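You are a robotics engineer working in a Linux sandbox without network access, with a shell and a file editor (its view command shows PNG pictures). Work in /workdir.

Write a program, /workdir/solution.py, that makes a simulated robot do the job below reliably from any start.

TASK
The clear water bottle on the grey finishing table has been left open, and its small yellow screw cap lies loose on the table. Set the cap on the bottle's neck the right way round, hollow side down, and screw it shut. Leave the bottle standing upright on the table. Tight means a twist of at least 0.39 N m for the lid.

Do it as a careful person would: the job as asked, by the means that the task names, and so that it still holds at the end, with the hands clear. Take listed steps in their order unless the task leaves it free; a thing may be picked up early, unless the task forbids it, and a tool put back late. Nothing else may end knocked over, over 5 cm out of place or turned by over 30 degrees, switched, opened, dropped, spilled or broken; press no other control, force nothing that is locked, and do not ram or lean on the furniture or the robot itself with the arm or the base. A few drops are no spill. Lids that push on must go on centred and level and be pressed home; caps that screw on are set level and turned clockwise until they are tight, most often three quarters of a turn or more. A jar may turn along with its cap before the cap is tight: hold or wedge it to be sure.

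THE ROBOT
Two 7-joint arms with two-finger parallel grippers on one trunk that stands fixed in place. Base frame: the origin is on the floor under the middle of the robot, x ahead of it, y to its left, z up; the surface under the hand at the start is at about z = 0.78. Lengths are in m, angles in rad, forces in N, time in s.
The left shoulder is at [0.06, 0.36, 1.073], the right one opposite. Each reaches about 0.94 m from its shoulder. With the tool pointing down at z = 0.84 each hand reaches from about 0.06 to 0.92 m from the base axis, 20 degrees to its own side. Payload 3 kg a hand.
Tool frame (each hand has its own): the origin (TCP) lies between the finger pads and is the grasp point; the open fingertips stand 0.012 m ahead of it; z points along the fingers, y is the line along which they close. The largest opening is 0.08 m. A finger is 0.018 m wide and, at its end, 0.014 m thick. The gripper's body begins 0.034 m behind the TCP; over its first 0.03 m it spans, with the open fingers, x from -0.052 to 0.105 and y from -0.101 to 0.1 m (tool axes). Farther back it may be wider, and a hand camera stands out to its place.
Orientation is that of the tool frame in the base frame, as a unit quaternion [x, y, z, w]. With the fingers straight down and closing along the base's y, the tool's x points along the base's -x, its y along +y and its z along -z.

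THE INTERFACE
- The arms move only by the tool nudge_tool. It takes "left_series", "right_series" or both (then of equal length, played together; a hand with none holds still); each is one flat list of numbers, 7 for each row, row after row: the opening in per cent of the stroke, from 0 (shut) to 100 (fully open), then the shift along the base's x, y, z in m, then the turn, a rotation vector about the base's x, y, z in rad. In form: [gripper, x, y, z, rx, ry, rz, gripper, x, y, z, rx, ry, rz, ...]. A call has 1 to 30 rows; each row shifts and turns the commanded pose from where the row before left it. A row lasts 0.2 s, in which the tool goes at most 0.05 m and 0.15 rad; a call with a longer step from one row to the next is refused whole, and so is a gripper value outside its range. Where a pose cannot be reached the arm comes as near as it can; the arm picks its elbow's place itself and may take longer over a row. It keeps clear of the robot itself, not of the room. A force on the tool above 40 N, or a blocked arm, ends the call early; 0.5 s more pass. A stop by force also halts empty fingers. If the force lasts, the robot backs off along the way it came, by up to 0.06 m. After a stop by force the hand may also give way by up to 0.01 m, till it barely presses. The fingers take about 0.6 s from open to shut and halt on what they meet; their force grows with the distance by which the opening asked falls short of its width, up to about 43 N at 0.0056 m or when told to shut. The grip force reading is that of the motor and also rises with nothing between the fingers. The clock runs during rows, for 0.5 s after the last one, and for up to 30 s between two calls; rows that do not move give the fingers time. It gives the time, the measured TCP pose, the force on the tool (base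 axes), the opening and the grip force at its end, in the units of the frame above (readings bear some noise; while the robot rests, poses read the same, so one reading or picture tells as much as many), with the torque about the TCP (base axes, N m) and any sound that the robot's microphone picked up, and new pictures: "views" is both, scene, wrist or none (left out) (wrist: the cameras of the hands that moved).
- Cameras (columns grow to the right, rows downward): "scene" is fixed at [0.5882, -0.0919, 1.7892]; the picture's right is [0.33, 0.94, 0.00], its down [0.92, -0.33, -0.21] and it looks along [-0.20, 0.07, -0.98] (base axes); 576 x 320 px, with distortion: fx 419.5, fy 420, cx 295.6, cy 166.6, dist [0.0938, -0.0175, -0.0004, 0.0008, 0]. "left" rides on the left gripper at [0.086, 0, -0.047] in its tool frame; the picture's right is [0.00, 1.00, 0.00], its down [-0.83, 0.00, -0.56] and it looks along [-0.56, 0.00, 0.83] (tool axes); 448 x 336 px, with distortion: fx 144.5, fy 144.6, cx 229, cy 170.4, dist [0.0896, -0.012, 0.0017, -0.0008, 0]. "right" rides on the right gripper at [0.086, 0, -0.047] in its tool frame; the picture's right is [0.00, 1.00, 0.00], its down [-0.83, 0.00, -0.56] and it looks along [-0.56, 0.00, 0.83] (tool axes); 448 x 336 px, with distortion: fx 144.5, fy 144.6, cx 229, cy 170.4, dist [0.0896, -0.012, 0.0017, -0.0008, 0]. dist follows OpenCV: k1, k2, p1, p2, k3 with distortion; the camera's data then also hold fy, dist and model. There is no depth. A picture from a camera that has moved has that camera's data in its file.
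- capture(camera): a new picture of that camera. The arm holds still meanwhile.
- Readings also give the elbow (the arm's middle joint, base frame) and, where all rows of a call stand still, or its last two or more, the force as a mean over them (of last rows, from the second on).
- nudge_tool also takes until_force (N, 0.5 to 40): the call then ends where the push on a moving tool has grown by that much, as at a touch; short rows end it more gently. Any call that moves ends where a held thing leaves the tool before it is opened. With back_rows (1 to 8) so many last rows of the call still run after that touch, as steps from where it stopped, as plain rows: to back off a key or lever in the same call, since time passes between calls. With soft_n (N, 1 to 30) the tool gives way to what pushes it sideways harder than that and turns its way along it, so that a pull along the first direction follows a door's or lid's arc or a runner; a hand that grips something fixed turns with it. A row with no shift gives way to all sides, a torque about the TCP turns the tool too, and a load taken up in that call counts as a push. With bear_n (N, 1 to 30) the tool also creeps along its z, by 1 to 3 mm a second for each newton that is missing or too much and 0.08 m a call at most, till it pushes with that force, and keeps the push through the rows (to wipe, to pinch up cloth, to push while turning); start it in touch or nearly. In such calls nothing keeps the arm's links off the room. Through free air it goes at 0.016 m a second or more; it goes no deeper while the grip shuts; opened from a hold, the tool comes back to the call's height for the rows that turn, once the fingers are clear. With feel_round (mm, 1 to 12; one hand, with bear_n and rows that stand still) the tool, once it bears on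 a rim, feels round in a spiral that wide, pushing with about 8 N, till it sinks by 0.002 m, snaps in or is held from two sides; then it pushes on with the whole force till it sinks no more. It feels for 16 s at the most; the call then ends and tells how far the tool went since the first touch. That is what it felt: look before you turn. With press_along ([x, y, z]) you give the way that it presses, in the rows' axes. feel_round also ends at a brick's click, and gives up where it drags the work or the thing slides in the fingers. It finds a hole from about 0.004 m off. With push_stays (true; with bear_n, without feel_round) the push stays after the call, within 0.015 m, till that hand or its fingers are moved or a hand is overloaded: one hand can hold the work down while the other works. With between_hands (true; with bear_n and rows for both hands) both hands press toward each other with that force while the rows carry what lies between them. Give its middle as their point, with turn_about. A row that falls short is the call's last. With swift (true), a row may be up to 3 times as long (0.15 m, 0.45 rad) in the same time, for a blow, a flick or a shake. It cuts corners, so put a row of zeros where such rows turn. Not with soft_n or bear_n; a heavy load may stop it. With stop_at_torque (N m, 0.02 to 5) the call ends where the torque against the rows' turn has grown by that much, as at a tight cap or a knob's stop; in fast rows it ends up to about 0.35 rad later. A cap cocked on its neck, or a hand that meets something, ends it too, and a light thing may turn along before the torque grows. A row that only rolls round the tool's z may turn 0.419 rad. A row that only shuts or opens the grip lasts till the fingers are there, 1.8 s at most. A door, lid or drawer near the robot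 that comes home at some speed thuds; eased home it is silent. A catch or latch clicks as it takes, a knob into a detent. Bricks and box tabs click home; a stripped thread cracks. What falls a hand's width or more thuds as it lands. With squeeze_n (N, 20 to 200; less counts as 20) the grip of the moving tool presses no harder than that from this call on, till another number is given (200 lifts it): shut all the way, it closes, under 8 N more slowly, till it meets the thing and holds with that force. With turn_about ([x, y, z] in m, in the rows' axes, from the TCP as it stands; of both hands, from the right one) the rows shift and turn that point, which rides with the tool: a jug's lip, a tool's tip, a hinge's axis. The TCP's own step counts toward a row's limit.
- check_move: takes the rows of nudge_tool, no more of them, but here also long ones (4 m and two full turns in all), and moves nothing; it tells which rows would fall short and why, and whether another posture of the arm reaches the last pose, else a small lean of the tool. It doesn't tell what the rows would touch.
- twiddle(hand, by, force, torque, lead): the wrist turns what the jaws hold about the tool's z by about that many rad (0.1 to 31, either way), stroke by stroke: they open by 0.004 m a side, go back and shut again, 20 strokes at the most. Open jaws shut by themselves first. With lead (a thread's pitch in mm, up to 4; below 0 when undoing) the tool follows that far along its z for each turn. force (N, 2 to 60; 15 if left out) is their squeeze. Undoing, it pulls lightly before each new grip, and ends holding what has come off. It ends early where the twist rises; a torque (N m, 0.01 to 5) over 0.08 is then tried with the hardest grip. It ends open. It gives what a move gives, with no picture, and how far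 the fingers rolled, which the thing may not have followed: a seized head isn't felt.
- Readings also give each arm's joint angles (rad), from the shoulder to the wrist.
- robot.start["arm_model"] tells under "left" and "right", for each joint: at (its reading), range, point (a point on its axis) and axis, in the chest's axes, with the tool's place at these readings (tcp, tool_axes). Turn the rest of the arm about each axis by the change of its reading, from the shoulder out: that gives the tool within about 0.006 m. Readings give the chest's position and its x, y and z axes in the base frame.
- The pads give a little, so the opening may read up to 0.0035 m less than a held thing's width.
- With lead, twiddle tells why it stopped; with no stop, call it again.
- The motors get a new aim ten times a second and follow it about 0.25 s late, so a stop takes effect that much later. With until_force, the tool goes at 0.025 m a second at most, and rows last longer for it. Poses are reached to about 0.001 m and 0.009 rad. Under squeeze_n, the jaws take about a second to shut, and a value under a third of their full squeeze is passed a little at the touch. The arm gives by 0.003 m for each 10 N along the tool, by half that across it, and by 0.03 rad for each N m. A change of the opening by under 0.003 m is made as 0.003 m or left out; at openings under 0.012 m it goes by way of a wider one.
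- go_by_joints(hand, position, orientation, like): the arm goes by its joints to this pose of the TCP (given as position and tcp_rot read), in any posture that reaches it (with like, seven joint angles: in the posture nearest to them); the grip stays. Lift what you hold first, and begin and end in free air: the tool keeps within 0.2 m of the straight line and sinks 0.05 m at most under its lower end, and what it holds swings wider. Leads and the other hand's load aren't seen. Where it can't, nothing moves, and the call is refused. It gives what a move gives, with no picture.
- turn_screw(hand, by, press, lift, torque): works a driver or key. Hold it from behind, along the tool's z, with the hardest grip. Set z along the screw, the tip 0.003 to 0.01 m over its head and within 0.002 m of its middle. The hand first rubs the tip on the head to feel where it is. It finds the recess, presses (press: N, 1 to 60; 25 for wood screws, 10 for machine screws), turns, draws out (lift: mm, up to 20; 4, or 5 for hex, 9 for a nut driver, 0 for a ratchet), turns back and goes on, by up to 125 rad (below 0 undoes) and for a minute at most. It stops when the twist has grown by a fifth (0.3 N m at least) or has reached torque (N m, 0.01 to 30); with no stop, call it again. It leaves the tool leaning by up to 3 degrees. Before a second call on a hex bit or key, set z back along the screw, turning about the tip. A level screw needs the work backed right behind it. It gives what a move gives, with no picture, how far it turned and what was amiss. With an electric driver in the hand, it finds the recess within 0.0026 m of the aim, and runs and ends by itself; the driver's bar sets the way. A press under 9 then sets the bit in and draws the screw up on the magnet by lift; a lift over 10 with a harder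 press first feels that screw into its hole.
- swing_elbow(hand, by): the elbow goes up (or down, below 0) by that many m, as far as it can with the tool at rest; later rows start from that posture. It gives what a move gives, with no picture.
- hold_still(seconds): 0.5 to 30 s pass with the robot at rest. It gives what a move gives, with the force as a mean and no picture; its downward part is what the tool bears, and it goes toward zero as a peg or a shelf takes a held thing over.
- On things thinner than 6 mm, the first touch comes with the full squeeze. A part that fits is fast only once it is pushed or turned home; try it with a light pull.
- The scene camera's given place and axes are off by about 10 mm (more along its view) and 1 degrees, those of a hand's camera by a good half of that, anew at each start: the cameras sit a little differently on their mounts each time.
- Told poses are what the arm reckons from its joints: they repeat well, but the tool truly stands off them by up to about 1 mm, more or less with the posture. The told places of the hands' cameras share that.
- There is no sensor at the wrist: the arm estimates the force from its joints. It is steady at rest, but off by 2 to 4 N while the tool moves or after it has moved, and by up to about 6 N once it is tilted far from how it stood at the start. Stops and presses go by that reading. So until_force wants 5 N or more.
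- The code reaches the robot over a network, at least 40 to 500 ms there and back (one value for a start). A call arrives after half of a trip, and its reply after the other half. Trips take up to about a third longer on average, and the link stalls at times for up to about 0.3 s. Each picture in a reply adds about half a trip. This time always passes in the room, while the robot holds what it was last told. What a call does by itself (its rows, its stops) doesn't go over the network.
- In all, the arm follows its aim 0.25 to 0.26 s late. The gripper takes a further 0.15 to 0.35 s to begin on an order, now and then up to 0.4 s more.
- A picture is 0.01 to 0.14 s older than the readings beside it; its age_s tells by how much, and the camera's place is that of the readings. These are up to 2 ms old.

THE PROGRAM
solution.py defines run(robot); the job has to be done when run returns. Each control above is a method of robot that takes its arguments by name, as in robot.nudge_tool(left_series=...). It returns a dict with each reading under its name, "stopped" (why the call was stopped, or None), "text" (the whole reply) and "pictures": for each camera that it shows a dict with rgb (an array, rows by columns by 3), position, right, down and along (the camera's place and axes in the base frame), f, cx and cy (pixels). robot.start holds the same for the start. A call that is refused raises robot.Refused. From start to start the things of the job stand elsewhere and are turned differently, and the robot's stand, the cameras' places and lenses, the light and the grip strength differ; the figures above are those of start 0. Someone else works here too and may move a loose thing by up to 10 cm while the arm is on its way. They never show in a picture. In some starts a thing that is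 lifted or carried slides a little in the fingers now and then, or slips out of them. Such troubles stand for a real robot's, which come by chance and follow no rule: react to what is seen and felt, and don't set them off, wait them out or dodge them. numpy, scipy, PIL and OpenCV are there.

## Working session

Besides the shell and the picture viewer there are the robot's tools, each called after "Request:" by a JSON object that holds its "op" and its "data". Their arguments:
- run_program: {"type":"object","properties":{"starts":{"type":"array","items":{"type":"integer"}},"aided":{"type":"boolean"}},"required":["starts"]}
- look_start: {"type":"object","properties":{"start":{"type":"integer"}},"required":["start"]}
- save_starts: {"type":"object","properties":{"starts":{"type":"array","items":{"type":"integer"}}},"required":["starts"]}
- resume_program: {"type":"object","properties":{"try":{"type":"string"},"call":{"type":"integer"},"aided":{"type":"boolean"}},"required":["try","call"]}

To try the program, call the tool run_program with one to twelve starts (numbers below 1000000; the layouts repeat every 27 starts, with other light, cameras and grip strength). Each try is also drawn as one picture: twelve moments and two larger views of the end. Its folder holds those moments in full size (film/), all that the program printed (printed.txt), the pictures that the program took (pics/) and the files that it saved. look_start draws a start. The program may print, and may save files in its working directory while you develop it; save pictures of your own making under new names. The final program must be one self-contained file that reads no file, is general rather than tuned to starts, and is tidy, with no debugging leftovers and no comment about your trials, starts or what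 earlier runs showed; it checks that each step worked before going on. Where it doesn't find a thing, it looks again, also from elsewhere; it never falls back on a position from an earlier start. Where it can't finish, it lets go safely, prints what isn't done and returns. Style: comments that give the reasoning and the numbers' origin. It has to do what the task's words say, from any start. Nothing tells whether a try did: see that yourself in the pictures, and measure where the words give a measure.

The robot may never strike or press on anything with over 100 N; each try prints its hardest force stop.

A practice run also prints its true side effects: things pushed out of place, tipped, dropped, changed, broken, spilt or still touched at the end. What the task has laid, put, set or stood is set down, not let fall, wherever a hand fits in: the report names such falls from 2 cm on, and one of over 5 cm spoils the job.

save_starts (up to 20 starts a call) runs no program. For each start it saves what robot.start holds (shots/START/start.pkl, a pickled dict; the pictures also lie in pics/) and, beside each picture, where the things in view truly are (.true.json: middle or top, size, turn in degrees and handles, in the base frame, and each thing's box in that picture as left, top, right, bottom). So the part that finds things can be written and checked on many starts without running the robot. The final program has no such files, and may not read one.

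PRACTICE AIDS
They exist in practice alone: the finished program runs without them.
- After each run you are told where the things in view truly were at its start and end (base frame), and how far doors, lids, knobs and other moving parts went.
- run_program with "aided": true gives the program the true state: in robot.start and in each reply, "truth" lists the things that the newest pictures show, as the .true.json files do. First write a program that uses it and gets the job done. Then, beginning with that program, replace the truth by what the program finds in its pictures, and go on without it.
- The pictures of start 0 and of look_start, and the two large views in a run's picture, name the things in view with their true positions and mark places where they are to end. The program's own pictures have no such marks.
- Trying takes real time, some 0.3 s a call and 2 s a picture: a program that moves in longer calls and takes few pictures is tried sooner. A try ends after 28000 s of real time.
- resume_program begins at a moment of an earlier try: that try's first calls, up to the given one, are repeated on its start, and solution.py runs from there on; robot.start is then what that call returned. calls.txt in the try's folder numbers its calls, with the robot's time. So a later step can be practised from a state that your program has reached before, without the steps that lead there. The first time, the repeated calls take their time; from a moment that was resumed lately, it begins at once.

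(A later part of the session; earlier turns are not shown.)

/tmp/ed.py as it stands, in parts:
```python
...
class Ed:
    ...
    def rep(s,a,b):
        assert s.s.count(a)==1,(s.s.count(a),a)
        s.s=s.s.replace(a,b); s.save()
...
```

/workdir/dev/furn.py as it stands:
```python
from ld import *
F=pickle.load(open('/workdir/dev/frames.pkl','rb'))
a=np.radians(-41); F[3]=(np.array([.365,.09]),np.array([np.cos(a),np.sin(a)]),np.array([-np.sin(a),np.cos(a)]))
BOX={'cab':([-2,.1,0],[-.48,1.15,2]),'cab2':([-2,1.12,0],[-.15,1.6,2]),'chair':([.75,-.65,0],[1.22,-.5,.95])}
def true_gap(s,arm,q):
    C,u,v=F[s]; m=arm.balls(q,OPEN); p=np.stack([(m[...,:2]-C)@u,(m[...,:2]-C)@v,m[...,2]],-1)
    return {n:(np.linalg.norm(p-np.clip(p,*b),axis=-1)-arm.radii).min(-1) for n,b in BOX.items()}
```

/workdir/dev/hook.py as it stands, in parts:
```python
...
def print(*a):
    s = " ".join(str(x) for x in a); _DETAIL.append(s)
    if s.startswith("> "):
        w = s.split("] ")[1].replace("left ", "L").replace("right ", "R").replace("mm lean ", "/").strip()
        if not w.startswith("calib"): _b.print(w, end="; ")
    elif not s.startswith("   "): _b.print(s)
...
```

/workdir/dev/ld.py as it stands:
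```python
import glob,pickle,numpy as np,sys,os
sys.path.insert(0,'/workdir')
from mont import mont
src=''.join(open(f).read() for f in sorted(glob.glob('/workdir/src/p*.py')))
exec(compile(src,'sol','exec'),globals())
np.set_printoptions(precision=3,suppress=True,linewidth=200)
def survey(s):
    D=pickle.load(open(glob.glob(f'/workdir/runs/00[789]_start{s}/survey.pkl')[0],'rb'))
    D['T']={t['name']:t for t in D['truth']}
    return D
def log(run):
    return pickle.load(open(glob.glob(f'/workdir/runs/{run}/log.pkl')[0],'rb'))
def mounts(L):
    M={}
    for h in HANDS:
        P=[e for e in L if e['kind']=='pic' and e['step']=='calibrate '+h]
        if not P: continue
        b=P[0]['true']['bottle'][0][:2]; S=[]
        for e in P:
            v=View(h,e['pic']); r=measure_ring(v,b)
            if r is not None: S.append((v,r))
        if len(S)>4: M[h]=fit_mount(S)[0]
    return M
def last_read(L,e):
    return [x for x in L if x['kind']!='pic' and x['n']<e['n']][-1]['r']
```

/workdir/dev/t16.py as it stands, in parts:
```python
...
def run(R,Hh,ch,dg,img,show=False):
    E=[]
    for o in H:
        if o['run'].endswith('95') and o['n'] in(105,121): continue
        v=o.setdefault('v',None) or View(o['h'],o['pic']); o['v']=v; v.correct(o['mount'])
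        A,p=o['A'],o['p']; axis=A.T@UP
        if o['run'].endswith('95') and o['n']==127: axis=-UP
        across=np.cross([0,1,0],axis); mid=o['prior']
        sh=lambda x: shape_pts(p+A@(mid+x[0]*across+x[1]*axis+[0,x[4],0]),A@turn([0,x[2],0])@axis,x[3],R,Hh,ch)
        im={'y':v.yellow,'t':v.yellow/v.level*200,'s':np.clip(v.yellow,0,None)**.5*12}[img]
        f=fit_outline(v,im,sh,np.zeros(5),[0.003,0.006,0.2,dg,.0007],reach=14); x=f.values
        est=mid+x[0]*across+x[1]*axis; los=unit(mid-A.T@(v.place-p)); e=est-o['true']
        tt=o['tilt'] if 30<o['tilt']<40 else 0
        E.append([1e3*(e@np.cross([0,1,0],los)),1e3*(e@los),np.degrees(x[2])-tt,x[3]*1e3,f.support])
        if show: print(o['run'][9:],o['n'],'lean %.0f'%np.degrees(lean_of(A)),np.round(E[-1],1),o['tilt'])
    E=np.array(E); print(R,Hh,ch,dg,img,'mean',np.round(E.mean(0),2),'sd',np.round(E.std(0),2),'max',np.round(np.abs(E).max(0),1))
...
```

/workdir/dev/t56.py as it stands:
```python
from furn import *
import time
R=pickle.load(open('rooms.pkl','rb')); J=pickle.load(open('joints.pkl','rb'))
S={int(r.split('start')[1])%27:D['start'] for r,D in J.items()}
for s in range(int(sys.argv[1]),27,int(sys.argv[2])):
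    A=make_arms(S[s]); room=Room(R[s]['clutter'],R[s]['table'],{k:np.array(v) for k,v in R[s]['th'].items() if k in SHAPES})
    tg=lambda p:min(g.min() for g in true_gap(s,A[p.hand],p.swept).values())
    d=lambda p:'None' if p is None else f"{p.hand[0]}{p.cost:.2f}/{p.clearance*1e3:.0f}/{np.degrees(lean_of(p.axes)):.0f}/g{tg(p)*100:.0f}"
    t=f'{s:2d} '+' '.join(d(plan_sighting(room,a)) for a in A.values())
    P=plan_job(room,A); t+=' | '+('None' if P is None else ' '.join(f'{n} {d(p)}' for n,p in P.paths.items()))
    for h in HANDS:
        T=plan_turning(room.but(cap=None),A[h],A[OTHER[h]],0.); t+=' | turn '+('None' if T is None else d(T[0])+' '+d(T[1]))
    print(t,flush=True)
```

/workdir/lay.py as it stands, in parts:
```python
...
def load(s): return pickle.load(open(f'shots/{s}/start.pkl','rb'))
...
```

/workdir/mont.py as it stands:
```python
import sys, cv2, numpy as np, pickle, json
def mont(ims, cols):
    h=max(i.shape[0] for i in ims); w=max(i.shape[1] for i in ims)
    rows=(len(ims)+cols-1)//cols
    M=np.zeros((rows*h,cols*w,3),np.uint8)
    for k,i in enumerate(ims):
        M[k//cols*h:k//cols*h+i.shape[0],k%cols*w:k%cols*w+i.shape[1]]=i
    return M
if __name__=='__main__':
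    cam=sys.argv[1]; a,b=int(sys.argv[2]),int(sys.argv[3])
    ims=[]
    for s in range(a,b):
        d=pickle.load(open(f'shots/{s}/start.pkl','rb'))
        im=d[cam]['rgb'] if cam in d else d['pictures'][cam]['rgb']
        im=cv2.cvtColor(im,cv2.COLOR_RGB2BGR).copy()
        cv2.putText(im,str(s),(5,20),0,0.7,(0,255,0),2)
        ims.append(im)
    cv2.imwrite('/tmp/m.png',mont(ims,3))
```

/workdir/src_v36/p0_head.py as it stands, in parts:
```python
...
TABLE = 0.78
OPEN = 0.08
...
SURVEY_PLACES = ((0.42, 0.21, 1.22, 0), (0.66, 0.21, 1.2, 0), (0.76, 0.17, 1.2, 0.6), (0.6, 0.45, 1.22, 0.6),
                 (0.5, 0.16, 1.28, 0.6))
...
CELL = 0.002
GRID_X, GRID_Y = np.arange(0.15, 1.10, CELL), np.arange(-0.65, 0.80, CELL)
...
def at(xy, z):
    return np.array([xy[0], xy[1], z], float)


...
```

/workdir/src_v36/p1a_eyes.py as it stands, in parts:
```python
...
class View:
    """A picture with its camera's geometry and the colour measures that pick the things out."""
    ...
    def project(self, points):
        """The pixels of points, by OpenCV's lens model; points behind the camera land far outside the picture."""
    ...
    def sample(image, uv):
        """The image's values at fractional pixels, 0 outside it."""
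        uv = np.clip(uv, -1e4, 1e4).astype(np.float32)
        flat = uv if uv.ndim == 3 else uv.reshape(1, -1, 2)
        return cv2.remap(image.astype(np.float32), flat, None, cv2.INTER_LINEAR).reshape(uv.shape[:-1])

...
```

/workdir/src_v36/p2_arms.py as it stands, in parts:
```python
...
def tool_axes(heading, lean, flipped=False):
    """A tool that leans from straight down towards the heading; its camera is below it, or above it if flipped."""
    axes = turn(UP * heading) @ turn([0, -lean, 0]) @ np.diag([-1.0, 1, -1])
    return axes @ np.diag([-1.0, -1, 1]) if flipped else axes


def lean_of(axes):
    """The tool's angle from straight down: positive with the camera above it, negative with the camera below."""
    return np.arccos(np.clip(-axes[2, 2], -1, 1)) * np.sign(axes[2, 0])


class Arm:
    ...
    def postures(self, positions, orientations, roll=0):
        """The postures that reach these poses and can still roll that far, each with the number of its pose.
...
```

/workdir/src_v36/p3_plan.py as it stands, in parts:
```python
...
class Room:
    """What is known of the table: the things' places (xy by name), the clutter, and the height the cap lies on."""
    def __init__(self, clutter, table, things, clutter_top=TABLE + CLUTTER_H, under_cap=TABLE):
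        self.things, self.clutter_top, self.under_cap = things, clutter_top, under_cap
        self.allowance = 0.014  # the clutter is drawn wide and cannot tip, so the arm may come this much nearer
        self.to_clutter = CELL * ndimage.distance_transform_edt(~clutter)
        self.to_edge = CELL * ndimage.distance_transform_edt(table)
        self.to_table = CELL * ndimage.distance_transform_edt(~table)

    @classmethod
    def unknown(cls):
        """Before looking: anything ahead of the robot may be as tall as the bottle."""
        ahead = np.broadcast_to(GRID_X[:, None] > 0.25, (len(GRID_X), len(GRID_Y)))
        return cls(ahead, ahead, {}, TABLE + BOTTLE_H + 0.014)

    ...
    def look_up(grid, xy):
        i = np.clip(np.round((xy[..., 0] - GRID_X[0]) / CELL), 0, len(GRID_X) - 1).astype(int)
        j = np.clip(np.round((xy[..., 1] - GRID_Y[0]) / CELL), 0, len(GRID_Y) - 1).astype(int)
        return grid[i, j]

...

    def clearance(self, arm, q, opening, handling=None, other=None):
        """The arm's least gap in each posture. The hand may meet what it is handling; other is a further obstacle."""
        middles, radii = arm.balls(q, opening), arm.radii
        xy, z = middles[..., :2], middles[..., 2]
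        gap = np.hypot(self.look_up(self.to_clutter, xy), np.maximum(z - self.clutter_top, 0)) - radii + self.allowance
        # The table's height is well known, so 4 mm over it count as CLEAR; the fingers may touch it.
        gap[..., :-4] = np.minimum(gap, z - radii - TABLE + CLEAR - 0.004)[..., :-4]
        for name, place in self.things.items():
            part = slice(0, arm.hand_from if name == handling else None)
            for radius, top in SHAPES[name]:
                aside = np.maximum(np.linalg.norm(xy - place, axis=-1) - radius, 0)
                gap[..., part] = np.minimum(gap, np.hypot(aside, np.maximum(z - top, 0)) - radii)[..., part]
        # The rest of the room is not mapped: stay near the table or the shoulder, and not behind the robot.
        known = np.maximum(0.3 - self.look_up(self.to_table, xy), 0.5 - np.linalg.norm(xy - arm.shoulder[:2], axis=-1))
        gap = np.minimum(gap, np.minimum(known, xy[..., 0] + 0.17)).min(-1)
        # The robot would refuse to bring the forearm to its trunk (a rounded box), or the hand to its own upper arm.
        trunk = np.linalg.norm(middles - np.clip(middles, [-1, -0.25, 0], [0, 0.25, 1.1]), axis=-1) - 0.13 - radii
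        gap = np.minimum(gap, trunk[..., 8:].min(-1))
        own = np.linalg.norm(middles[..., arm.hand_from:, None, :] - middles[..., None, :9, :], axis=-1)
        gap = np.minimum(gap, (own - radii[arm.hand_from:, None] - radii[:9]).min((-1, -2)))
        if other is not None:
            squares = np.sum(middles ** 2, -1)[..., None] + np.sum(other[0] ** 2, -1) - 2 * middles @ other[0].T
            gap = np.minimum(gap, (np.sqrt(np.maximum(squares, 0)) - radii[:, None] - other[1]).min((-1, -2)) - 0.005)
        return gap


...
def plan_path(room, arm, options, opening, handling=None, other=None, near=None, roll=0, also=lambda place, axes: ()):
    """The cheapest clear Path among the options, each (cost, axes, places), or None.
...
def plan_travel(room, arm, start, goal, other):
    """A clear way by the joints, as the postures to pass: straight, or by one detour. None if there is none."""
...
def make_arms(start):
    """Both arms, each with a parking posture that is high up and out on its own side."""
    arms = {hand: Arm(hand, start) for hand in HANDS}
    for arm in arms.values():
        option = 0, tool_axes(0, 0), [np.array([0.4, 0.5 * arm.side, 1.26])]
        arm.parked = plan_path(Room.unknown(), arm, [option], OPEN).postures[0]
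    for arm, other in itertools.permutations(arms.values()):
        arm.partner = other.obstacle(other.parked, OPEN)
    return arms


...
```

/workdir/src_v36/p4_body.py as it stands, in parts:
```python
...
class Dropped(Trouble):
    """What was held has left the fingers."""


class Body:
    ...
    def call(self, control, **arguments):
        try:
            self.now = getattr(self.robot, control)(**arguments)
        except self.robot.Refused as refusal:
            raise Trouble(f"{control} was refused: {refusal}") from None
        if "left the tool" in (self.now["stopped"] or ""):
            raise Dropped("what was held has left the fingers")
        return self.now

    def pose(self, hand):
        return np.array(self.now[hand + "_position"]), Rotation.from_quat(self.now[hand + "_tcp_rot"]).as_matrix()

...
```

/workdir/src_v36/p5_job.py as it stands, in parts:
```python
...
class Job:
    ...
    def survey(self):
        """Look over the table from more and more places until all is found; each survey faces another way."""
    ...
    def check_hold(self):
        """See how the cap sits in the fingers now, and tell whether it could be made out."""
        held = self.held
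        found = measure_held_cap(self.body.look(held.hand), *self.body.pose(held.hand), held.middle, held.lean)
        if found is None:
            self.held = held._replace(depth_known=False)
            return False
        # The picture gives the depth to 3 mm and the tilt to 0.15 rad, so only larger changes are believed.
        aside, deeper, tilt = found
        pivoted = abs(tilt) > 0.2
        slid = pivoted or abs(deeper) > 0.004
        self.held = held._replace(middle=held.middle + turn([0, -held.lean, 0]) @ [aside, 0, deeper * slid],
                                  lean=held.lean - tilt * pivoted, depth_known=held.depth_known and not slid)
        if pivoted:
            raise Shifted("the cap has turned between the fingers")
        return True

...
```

```bash
cd /workdir && cat dev/ed.py && python - <<'E'
import sys; sys.path.insert(0,'dev')
from ed import Ed
e=Ed('src/p3_plan.py')
e.rep('''        self.to_table = CELL * ndimage.distance_transform_edt(~table)
''','''        self.to_table = CELL * ndimage.distance_transform_edt(~table) + (0 if table.any() else np.inf)
''')
e.rep('''        return cls(ahead, ahead, {}, TABLE''','''        return cls(ahead, np.zeros_like(ahead), {}, TABLE''')
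e.rep('''        # The rest of the room is not mapped: stay near the table or the shoulder, and not behind the robot.
        known = np.maximum(0.3 - self.look_up(self.to_table, xy), 0.5 - np.linalg.norm(xy - arm.shoulder[:2], axis=-1))
        gap = np.minimum(gap, np.minimum(known, xy[..., 0] + 0.17)).min(-1)
''','''        gap = np.minimum(gap, self.elbow_room(xy) - radii).min(-1)
''')
e.rep('''    def clearance(self, arm, q,''','''    def elbow_room(self, xy):
        """How far xy lies inside the space that is free of other furniture, which is not mapped.

        That is a walkway round the table, and a lane ahead that begins little wider than the robot's shoulders.
        """
        x, y = xy[..., 0], xy[..., 1]
        walkway = 0.33 - self.look_up(self.to_table, xy) - np.maximum(GRID_X[0] - x, 0)
        lane = np.interp(x, [0.1, 0.3], [0.54, 0.66]) - np.abs(y)
        return np.minimum(np.maximum(walkway, lane), x + 0.21)

    def clearance(self, arm, q,''')
e.rep("[np.array([0.4, 0.5 * arm.side, 1.26])]","[np.array([0.46, 0.49 * arm.side, 1.28])]")
E
cd dev; cat > t57.py <<'E'
from furn import *
J=pickle.load(open('joints.pkl','rb'))
S={int(r.split('start')[1])%27:D['start'] for r,D in J.items()}
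U=Room.unknown()
for s in (1,3,10,15,5,7):
    A=make_arms(S[s])
    for arm in A.values():
        tg=lambda q:min(g.min() for g in true_gap(s,arm,q).values())
        print(s,arm.hand,'rest %.3f'%U.clearance(arm,arm.rest,OPEN),'park %.3f true %.3f'%(U.clearance(arm,arm.parked,OPEN),tg(arm.parked)))
        for hd in (0,-.5,.5):
            t='';q=arm.parked
            for x,y,z,lean in SURVEY_PLACES:
                p=plan_path(U,arm,[(0,tool_axes(hd*arm.side,lean,lean>0),[np.array([x,y*arm.side,z])])],OPEN)
                if p is None: t+=' None'; continue
                w=plan_travel(U,arm,q,p.postures[0],arm.partner)
                g=np.nan if w is None else min(tg(a+np.linspace(0,1,20)[:,None]*(b-a)) for a,b in zip([q]+w,w))
                q=p.postures[0]; t+=f'  c{p.clearance*1e3:.0f} w{w and len(w)} g{g*1e3:.0f}'
            print('   ',hd,t)
E
OMP_NUM_THREADS=1 python t57.py
```

```text
import re
class Ed:
    def __init__(s,p): s.p='/workdir/'+p; s.s=open(s.p).read()
    def rep(s,a,b):
        assert s.s.count(a)==1,(s.s.count(a),a)
        s.s=s.s.replace(a,b); s.save()
    def between(s,a,b,new):
        i=s.s.index(a); j=s.s.index(b,i+1) if b else len(s.s)
        s.s=s.s[:i]+new+s.s[j:]; s.save()
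    def save(s): open(s.p,'w').write(s.s)
1 left rest 0.076 park 0.064 true 0.040
    0   c45 w1 g40  c120 w1 g21  c112 w1 g63  c60 w1 g17  c45 w1 g35
    -0.5   c47 w1 g40  c116 w1 g24  c78 w1 g25  c95 w1 g19  c32 w2 g36
    0.5   c68 w2 g40  c120 w2 g42  c118 w1 g72  c61 w1 g16  c58 w1 g32
1 right rest 0.091 park 0.064 true 0.416
    0   c44 w1 g416  c120 w1 g572  c112 w1 g572  c60 w1 g386  c45 w1 g386
    -0.5   c47 w1 g416  c116 w1 g589  c78 w1 g555  c95 w1 g388  c32 w2 g388
    0.5   c68 w2 g416  c120 w2 g470  c118 w1 g573  c61 w1 g394  c58 w1 g394
3 left rest 0.077 park 0.064 true 0.034
    0   c45 w1 g34  c120 w1 g7  c112 w1 g54  c60 w1 g5  c45 w1 g17
    -0.5   c47 w1 g28  c116 w1 g9  c78 w1 g24  c95 w1 g17  c32 w2 g15
    0.5   c68 w2 g34  c120 w2 g39  c118 w1 g63  c61 w1 g3  c58 w1 g13
3 right rest 0.095 park 0.064 true 0.421
    0   c44 w1 g421  c119 w1 g552  c112 w1 g552  c60 w1 g377  c45 w1 g377
    -0.5   c47 w1 g421  c116 w1 g567  c78 w1 g544  c95 w1 g374  c32 w2 g374
    0.5   c68 w2 g421  c120 w2 g457  c118 w1 g555  c61 w1 g383  c58 w1 g383
10 left rest 0.112 park 0.064 true 0.093
    0   c44 w1 g93  c120 w1 g94  c112 w1 g102  c60 w1 g83  c44 w1 g89
    -0.5   c47 w1 g93  c116 w1 g96  c78 w1 g53  c95 w1 g45  c32 w2 g150
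    0.5   c67 w2 g93  c120 w2 g84  c117 w1 g117  c61 w1 g85  c58 w1 g97
10 right rest 0.075 park 0.064 true 0.407
    0   c45 w1 g407  c120 w1 g573  c112 w1 g575  c60 w1 g386  c45 w1 g386
    -0.5   c47 w1 g407  c116 w1 g580  c78 w1 g534  c95 w1 g390  c32 w2 g390
    0.5   c67 w2 g407  c101 w1 g541  c117 w1 g574  c61 w1 g394  c58 w1 g394
15 left rest 0.117 park 0.064 true 0.135
    0   c45 w1 g113  c120 w1 g113  c112 w1 g225  c60 w1 g154  c45 w1 g123
    -0.5   c47 w1 g117  c116 w1 g117  c78 w1 g188  c95 w1 g186  c33 w2 g98
    0.5   c67 w2 g96  c120 w2 g88  c117 w1 g234  c61 w1 g158  c52 w1 g145
15 right rest 0.065 park 0.064 true 0.041
    0   c45 w1 g4  c120 w1 g4  c112 w1 g186  c60 w1 g57  c45 w1 g12
    -0.5   c47 w1 g6  c116 w1 g6  c78 w1 g187  c95 w1 g144  c32 w2 g-2
    0.5   c68 w2 g29  c101 w1 g47  c117 w1 g189  c61 w1 g61  c58 w1 g21
5 left rest 0.074 park 0.064 true 0.067
    0   c45 w1 g31  c119 w1 g31  c112 w1 g213  c60 w1 g83  c44 w1 g36
    -0.5   c47 w1 g33  c116 w1 g33  c78 w1 g213  c95 w1 g168  c32 w2 g24
    0.5   c68 w2 g53  c101 w1 g69  c117 w1 g215  c61 w1 g87  c58 w1 g47
5 right rest 0.106 park 0.064 true 0.314
    0   c44 w1 g314  c120 w1 g317  c112 w1 g405  c60 w1 g332  c45 w1 g329
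    -0.5   c47 w1 g314  c116 w1 g325  c78 w1 g408  c95 w1 g274  c32 w2 g227
    0.5   c68 w2 g131  c120 w2 g131  c117 w1 g402  c61 w1 g336  c52 w1 g336
7 left rest 0.108 park 0.064 true 0.215
    0   c44 w1 g215  c120 w1 g343  c119 w1 g343  c60 w1 g150  c45 w1 g150
    -0.5   c47 w1 g215  c116 w1 g351  c78 w1 g346  c95 w1 g120  c32 w2 g120
    0.5   c68 w2 g215  c120 w2 g310  c117 w1 g346  c61 w1 g173  c52 w1 g173
7 right rest 0.047 park 0.064 true 0.226
    0   c44 w1 g207  c120 w1 g207  c112 w1 g240  c60 w1 g226  c44 w1 g202
    -0.5   c47 w1 g205  c116 w1 g205  c78 w1 g225  c95 w1 g225  c32 w2 g200
    0.5   c68 w2 g226  c101 w1 g235  c117 w1 g235  c61 w1 g226  c58 w1 g217
```

```bash
cd /workdir/dev; export OMP_NUM_THREADS=1; time (python t56.py 0 2 > /tmp/a0 & python t56.py 1 2 > /tmp/a1; wait); sort -n /tmp/a0 /tmp/a1 > /tmp/after; python - <<'E'
import re
for a,b in zip(open('/tmp/before'),open('/tmp/after')):
    A=a.strip().split('|');B=b.strip().split('|')
    for x,y in zip(A,B):
        cx=sum(map(float,re.findall(r'[lr](\d+\.\d+)',x))); cy=sum(map(float,re.findall(r'[lr](\d+\.\d+)',y)))
        g=min(map(int,re.findall(r'g(-?\d+)',y)),default=0)
        if abs(cx-cy)>.1 or g<4: print(a[:2],x,'->\n  ',y)
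E
```

```text
 0  turn l0.15/117/90/g21 r0.81/38/-55/g40  ->
    turn l0.30/47/-90/g6 r0.21/44/90/g19 
 1  pick l0.37/53/25/g6 seat l0.10/48/25/g10 hold r0.69/34/-90/g34 screw l0.34/47/20/g8  ->
    pick l0.37/53/25/g6 seat l0.10/48/25/g10 hold r0.11/50/-90/g29 screw l0.34/47/20/g8 
 3  pick l0.99/39/25/g-3 seat l0.05/113/25/g5 hold l0.26/42/-90/g7 screw r0.03/111/0/g59  ->
    pick l1.24/31/25/g-0 seat l0.06/113/25/g5 hold l0.26/42/-90/g7 screw r0.03/117/0/g59 
 3  turn r0.14/53/90/g46 l0.48/41/-90/g3 ->
    turn r0.15/79/90/g46 l0.48/41/-90/g3
 6 6 l1.58/67/40/g48 r2.49/39/60/g29  ->
   6 l1.58/67/40/g48 r2.19/57/60/g24 
 6  pick l1.31/37/42/g38 seat l0.11/108/42/g50 hold r1.11/32/90/g22 screw l0.53/106/40/g45  ->
    pick l1.31/37/42/g38 seat l0.11/108/42/g50 hold r0.26/44/-90/g8 screw l0.53/106/40/g45 
 6  turn l0.13/68/90/g40 r0.47/40/-90/g26  ->
    turn l0.13/68/90/g40 r0.23/47/-90/g10 
 7 7 l1.76/41/40/g51 r0.11/45/0/g24  ->
   7 l1.57/61/40/g50 r0.11/45/0/g24 
 7  turn r0.14/64/90/g19 l1.33/27/-90/g41 ->
    turn r0.11/70/-90/g23 l0.14/93/90/g47
11  turn r1.05/35/90/g42 l0.13/63/-90/g26 ->
    turn r0.10/62/90/g38 l0.16/70/90/g24
13  pick l0.26/45/15/g50 seat l0.03/115/15/g55 hold l0.24/43/-90/g51 screw r1.17/33/40/g18  ->
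    pick l0.26/45/15/g50 seat l0.03/115/15/g55 hold r0.24/43/-90/g15 screw l0.07/114/0/g55 
13  turn l0.13/60/90/g49 r1.26/31/-66/g20  ->
    turn l0.13/60/90/g49 r0.48/48/-66/g22 
13  turn r0.89/31/90/g18 l0.11/81/-90/g42 ->
    turn r0.15/52/90/g21 l0.48/57/-66/g48
17  bottle r0.13/47/20/g50 pick l0.70/45/35/g9 seat l0.32/42/35/g12 hold r0.54/37/-90/g28 screw l0.49/41/20/g16  ->
    bottle r0.13/47/20/g50 pick l0.70/45/35/g9 seat l0.32/42/35/g12 hold r0.21/43/-90/g30 screw l0.49/41/20/g16 
23  turn l0.08/137/90/g27 r1.34/28/79/g28  ->
    turn l0.32/112/-90/g20 r0.87/36/-73/g11 
26  turn l0.09/55/90/g31 r1.37/29/-90/g38  ->
    turn l0.12/82/90/g23 r0.22/48/-79/g33 
real	4m1.811s
user	5m21.035s
sys	0m7.491s
```

```bash
cd /workdir/dev; export OMP_NUM_THREADS=1; cat > t58.py <<'E'
from furn import *
ims=[]
for s in (6,13,10):
    D=survey(54+s); V=[View(p['cam'],p) for p in D['views'] if p['cam']=='right'][-2:]
    C,u,v=F[s]
    for w in V:
        im=cv2.resize(np.clip(w.rgb[...,::-1],0,255).astype(np.uint8),None,fx=1.7,fy=1.7)
        for z,c in ((.45,(255,0,0)),(.95,(0,0,255))):
            P=np.array([at(C+a*u+b*v,z) for a,b in ((.75,-.65),(1.22,-.65),(1.22,-.5 if z>.5 else -.15),(.75,-.5 if z>.5 else -.15))])
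            cv2.polylines(im,[(w.project(P)*1.7).astype(np.int32)],True,c)
        ims.append(im)
cv2.imwrite('/tmp/m.png',mont(ims,2))
E
python t58.py
```

```text
(no output)
```

View /tmp/m.png

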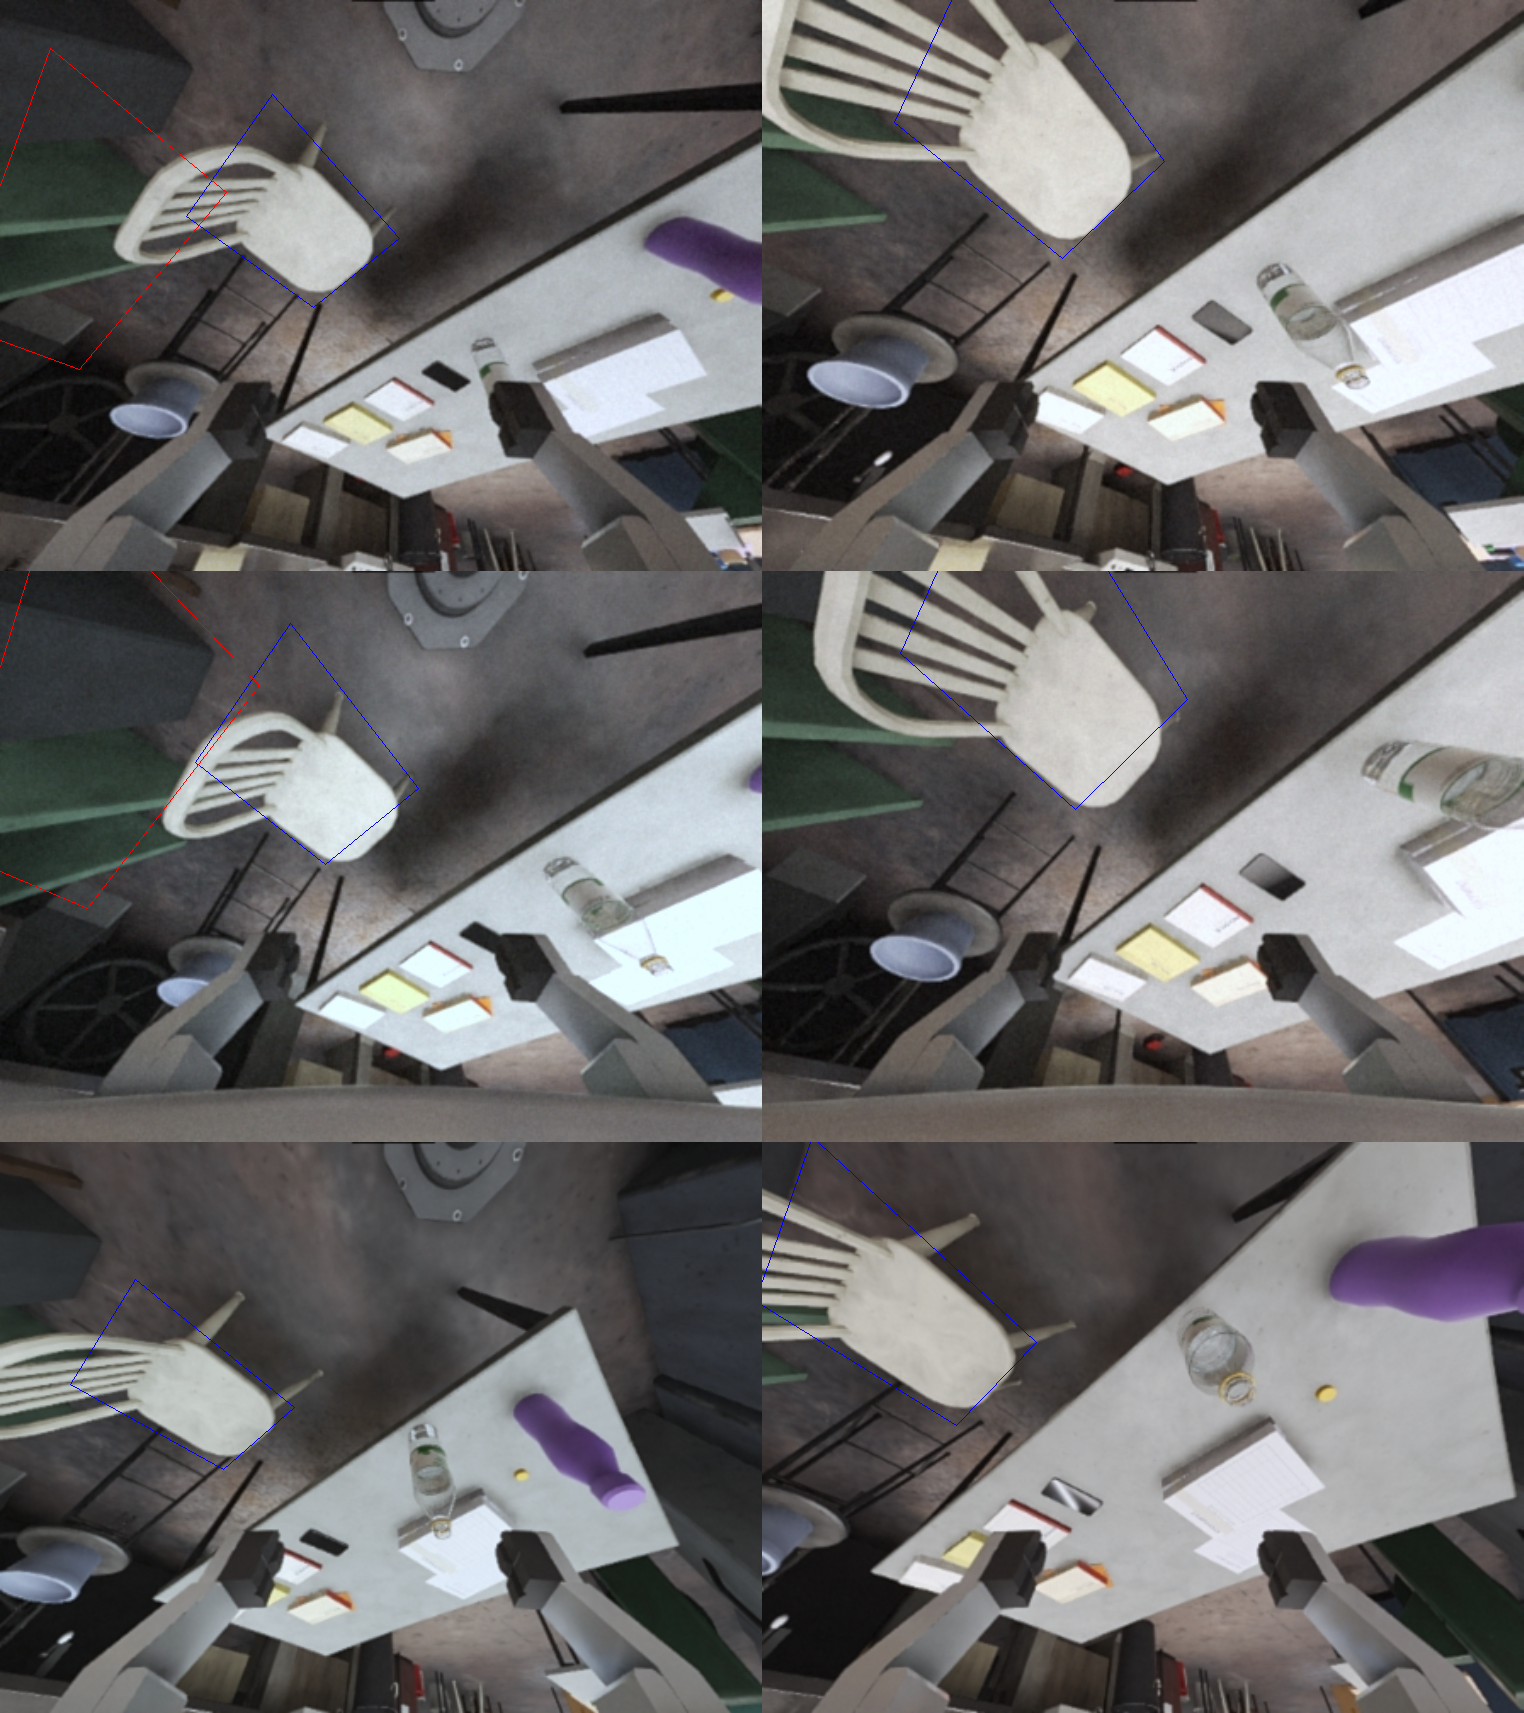

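```bash
cd /workdir/dev; export OMP_NUM_THREADS=1; cat > t59.py <<'E'
from furn import *
ims=[]
for s in (6,13):
    D=survey(54+s); V=[View(p['cam'],p) for p in D['views'] if p['cam']=='right'][-2:]
    X=np.arange(.1,.8,.002);Y=np.arange(-.9,-.2,.002);x,y=np.meshgrid(X,Y,indexing='ij')
    for z in (.7,.75,.8,.85):
        a,b=[w.sample(w.rgb.mean(2),w.project(np.stack([x,y,0*x+z],-1))) for w in V]
        im=np.ascontiguousarray(np.dstack([a,b,b]).astype(np.uint8)); cv2.putText(im,str(z),(5,20),0,.6,(0,255,0)); ims.append(im)
cv2.imwrite('/tmp/m.png',mont(ims,4))
E
python t59.py
```

```text
(no output)
```

View /tmp/m.png

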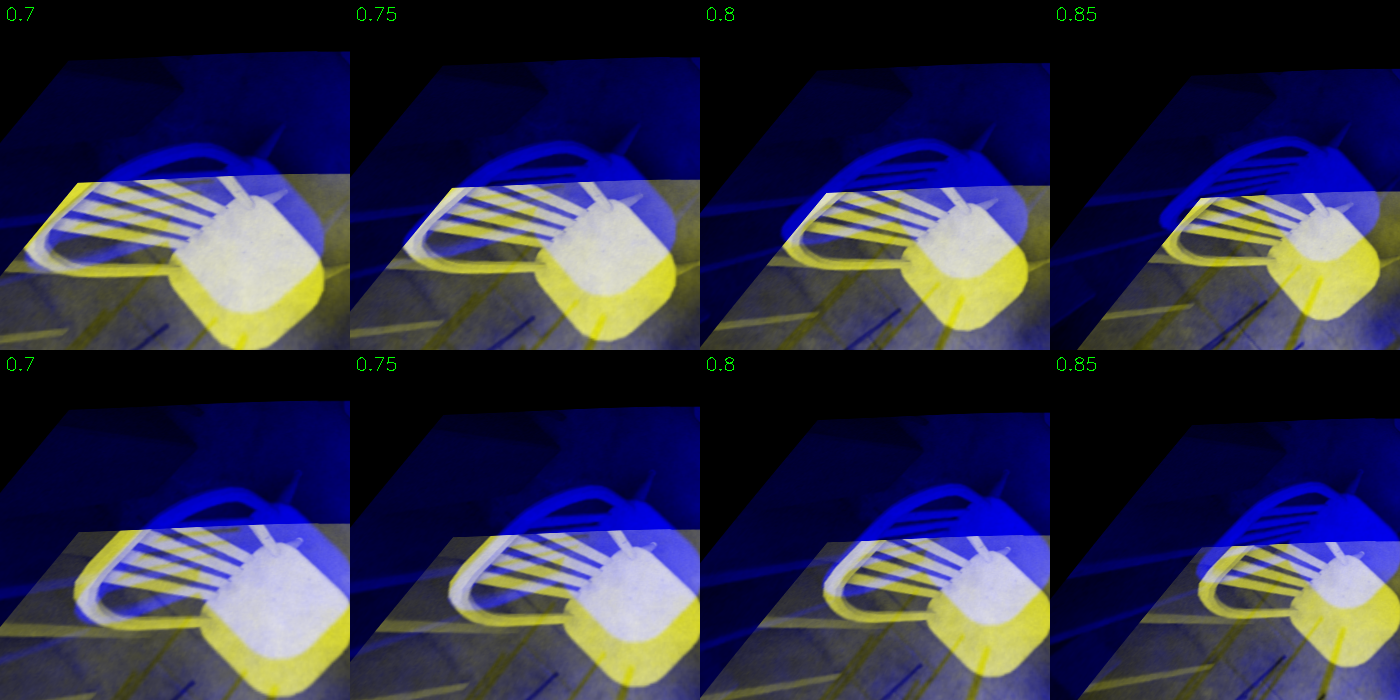

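```bash
cd /workdir/dev; export OMP_NUM_THREADS=1; sed -n 190,232p ../src/p5_job.py; cat > t60.py <<'E'
from ld import *
for f in sorted(glob.glob('/workdir/runs/0[123]*_start*/log.pkl')):
    run=f.split('/')[-2]
    if int(run[:3]) in (14,15,20,21,30) or int(run[:3])<13: continue
    txt=''.join(open(g).read() for g in glob.glob(f.replace('log.pkl','*.txt')))
    if 'left the' not in txt and 'turned between' not in txt and 'thud' not in txt: continue
    L=[e for e in pickle.load(open(f,'rb'))['log'] if e['kind']!='pic']
    lid=lambda e:next(((np.array(t['centre']),t['tilt']) for t in e['r'].get('truth',[]) if t['name']=='lid'),None)
    for i,e in enumerate(L):
        if 'left the tool' in (e['r'].get('stopped') or '') and not e['step'].startswith('carry'):
            h='left' if 'left hand' in e['r']['stopped'] else 'right'
            ax=Rotation.from_quat(e['r'][h+'_tcp_rot']).as_matrix(); p=np.array(e['r'][h+'_position'])
            later=[lid(x) for x in L[i:i+25] if lid(x) is not None]
            print(run,e['n'],e['kind'][:5],'lean %.0f'%np.degrees(lean_of(ax)),p,'before',lid(L[i-1]) and lid(L[i-1])[1],'->',later and (later[-1][0]-p)[:2],later and (later[-1][0][2],later[-1][1]),'tool z',ax[:2,2])
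E
python t60.py
```

```text
        try:
            body.move(hand, origin + LIFT * UP, speed=0.05)
            body.move(hand, path.places[0] + LIFT * UP, path.axes, speed=0.07)
        finally:
            # Wherever the move ended, the thing is stood down by feel, with a force beyond the full bottle's 6 N.
            here = body.pose(hand)[0]
            self.room = self.room.but(**{name: here[:2]})
            body.trails[hand] = [(at(here, path.places[1, 2]), path.axes)]
            if body.width(hand) > CARRY_WIDTH[name] - 0.004:
                body.touch_down(hand, LIFT + 0.008, 1.5 * TOUCH)
        self.let_go(hand)
        body.withdraw(hand)
        self.sight(hand, name)

    # Getting hold of the cap

    def pick_cap(self, path):
        try:
            view = self.approach(path, "cap", CAP_OPEN)
        except Missing:
            self.lay_flat(path)
        else:
            hollow_up = hollow_side_up(view, at(self.room.things["cap"], self.room.under_cap + CAP_H / 2))
            self.take_cap(path, hollow_up=hollow_up)

    def take_cap(self, path, tolerance=0.004, **notes):
        """Grip the cap with the fingertips on the surface: that is the deepest grip, and its depth is known."""
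        body, hand, lean, xy = self.body, path.hand, lean_of(path.axes), self.room.things["cap"]
        place, (away, gap) = at(xy, path.places[0, 2]), self.room.off_clutter(xy)
        aside = 0.015 * away * (gap < CAP_R + 0.005)  # the stack may overhang, so go in and out from the side there
        for offset in aside + 0.02 * UP, aside + 0.008 * UP, 0.007 * UP:
            body.advance(hand, place + offset, path.axes, speed=0.05, until_force=2 * TOUCH)
        if not body.touch_down(hand, 0.015) or body.pose(hand)[0][2] > place[2] + 0.005:
            raise Trouble("the fingertips did not meet the surface beside the cap")
        self.grip(hand, "cap", 2 * CAP_R, CAP_SQUEEZE, tolerance)
        tcp, axes = body.pose(hand)
        middle = axes.T @ (at(xy, tcp[2] - grip_above_cap(lean)) - tcp) * [1, 0, 1]  # the jaws centre it along y
        self.held = Held(hand, body.width(hand), lean, middle, depth_known=True)._replace(**notes)
        self.room = self.room.but(cap=None)
        body.withdraw(hand)

    def lay_flat(self, pick):
        """No level cap is to be seen. If it stands on its side, push it over, or take it away to lay it down."""
013_start82 182 nudge lean 25 [0.716 0.153 0.858] before 1 -> [-0.07  -0.006] (np.float64(0.787), 179) tool z [ 0.423 -0.021]
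013_start84 75 nudge lean 35 [0.722 0.215 0.932] before 1 -> [-0.027  0.064] (np.float64(0.787), 180) tool z [ 0.161 -0.55 ]
013_start84 112 go_by lean 9 [0.717 0.218 1.12 ] before 179 -> [ 0.022 -0.015] (np.float64(0.787), 180) tool z [-0.122 -0.107]
013_start84 147 nudge lean 25 [0.734 0.222 1.009] before 180 -> [0.016 0.004] (np.float64(0.786), 0) tool z [ 0.125 -0.403]
013_start84 185 go_by lean 27 [0.747 0.107 1.127] before 1 -> [ 0.022 -0.1  ] (np.float64(0.786), 180) tool z [ 0.033 -0.446]
013_start84 309 go_by lean 1 [ 0.422 -0.38   1.25 ] before 150 -> [] [] tool z [ 0.004 -0.011]
013_start85 280 go_by lean -21 [0.544 0.188 1.062] before 19 -> [-0.334 -0.034] (np.float64(0.818), 90) tool z [-0.105  0.34 ]
013_start86 330 go_by lean -27 [0.576 0.114 1.053] before 22 -> [-0.186  0.05 ] (np.float64(0.818), 90) tool z [0.023 0.453]
016_start82 71 nudge lean 25 [0.714 0.152 1.107] before 1 -> [-0.187  0.137] (np.float64(0.792), 108) tool z [ 0.424 -0.01 ]
017_start89 108 nudge lean 25 [0.826 0.109 1.074] before 1 -> [-0.032 -0.005] (np.float64(0.786), 0) tool z [ 0.355 -0.23 ]
017_start93 94 nudge lean 45 [0.788 0.338 0.991] before 0 -> [-0.025  0.116] (np.float64(0.786), 0) tool z [ 0.132 -0.697]
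017_start95 76 nudge lean 35 [0.723 0.237 0.93 ] before 0 -> [-0.01   0.075] (np.float64(0.842), 179) tool z [ 0.174 -0.543]
018_start103 76 go_by lean -31 [0.767 0.017 1.122] before 47 -> [ 0.015 -0.161] (np.float64(0.786), 180) tool z [ 0.281 -0.434]
018_start103 118 nudge lean 25 [ 0.764 -0.139  1.045] before 180 -> [-0.001 -0.   ] (np.float64(0.805), 179) tool z [ 0.406 -0.097]
018_start103 150 nudge lean -15 [ 0.751 -0.137  1.005] before 179 -> [-0.084 -0.023] (np.float64(1.102), 180) tool z [ 0.255 -0.054]
018_start89 81 nudge lean 35 [0.839 0.122 1.011] before 0 -> [-0.017  0.046] (np.float64(0.85), 180) tool z [ 0.112 -0.557]
019_start110 76 go_by lean -29 [0.786 0.011 1.121] before 44 -> [ 0.015 -0.154] (np.float64(0.791), 162) tool z [ 0.215 -0.427]
019_start115 114 nudge lean 45 [ 0.816 -0.036  1.044] before 0 -> [ 0.051 -0.021] (np.float64(0.786), 180) tool z [ 0.651 -0.283]
029_start138 75 nudge lean 25 [0.726 0.207 1.053] before 0 -> [0.018 0.069] (np.float64(0.796), 90) tool z [ 0.007 -0.424]
029_start144 94 go_by lean -35 [ 0.774 -0.054  1.124] before 78 -> [ 0.059 -0.059] (np.float64(0.786), 180) tool z [ 0.384 -0.431]
031_start163 158 nudge lean 25 [0.725 0.173 1.003] before 0 -> [-0.027  0.043] (np.float64(0.805), 180) tool z [ 0.096 -0.416]
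031_start163 192 go_by lean 30 [0.687 0.215 1.084] before 180 -> [-0.01  -0.029] (np.float64(0.807), 180) tool z [-0.296 -0.411]
031_start163 224 nudge lean 15 [0.666 0.184 0.918] before 180 -> [0.006 0.003] (np.float64(0.796), 90) tool z [0.232 0.121]
031_start166 118 nudge lean -0 [0.4 0.1 1.1] before 0 -> [-0.06   0.055] (np.float64(0.794), 179) tool z [ 0.002 -0.001]
032_start163 114 nudge lean -0 [0.549 0.1   1.108] before 0 -> [-0.06  -0.072] (np.float64(0.807), 180) tool z [ 0.003 -0.005]
032_start170 134 nudge lean 25 [0.774 0.137 1.109] before 0 -> [-0.038 -0.009] (np.float64(0.789), 170) tool z [ 0.084 -0.413]
033_start174 137 go_by lean 35 [0.801 0.302 1.104] before 0 -> [0.172 0.095] (np.float64(0.786), 180) tool z [ 0.159 -0.558]
034_start178 86 nudge lean 25 [0.812 0.025 0.903] before 0 -> [-0.045  0.025] (np.float64(0.787), 180) tool z [ 0.331 -0.268]
035_start179 99 nudge lean 35 [0.712 0.255 1.109] before None -> [] [] tool z [ 0.026 -0.576]
036_start199 74 nudge lean 35 [0.787 0.155 0.851] before 10 -> [-0.354  0.031] (np.float64(0.665), 101) tool z [-0.021 -0.575]
036_start201 99 nudge lean 42 [0.791 0.344 1.036] before 1 -> [] [] tool z [ 0.134 -0.654]
036_start202 97 nudge lean 15 [0.58  0.601 0.96 ] before 0 -> [0.064 0.025] (np.float64(0.805), 179) tool z [ 0.039 -0.256]
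036_start202 129 nudge lean -0 [0.648 0.632 1.111] before 179 -> [0.025 0.003] (np.float64(0.787), 180) tool z [ 0.003 -0.003]
036_start202 170 go_by lean -49 [0.624 0.347 1.007] before 113 -> [-0.003 -0.018] (np.float64(0.787), 180) tool z [-0.247 -0.718]
036_start202 203 nudge lean 0 [0.623 0.332 0.858] before 179 -> [0.003 0.009] (np.float64(0.787), 180) tool z [0.007 0.004]
```

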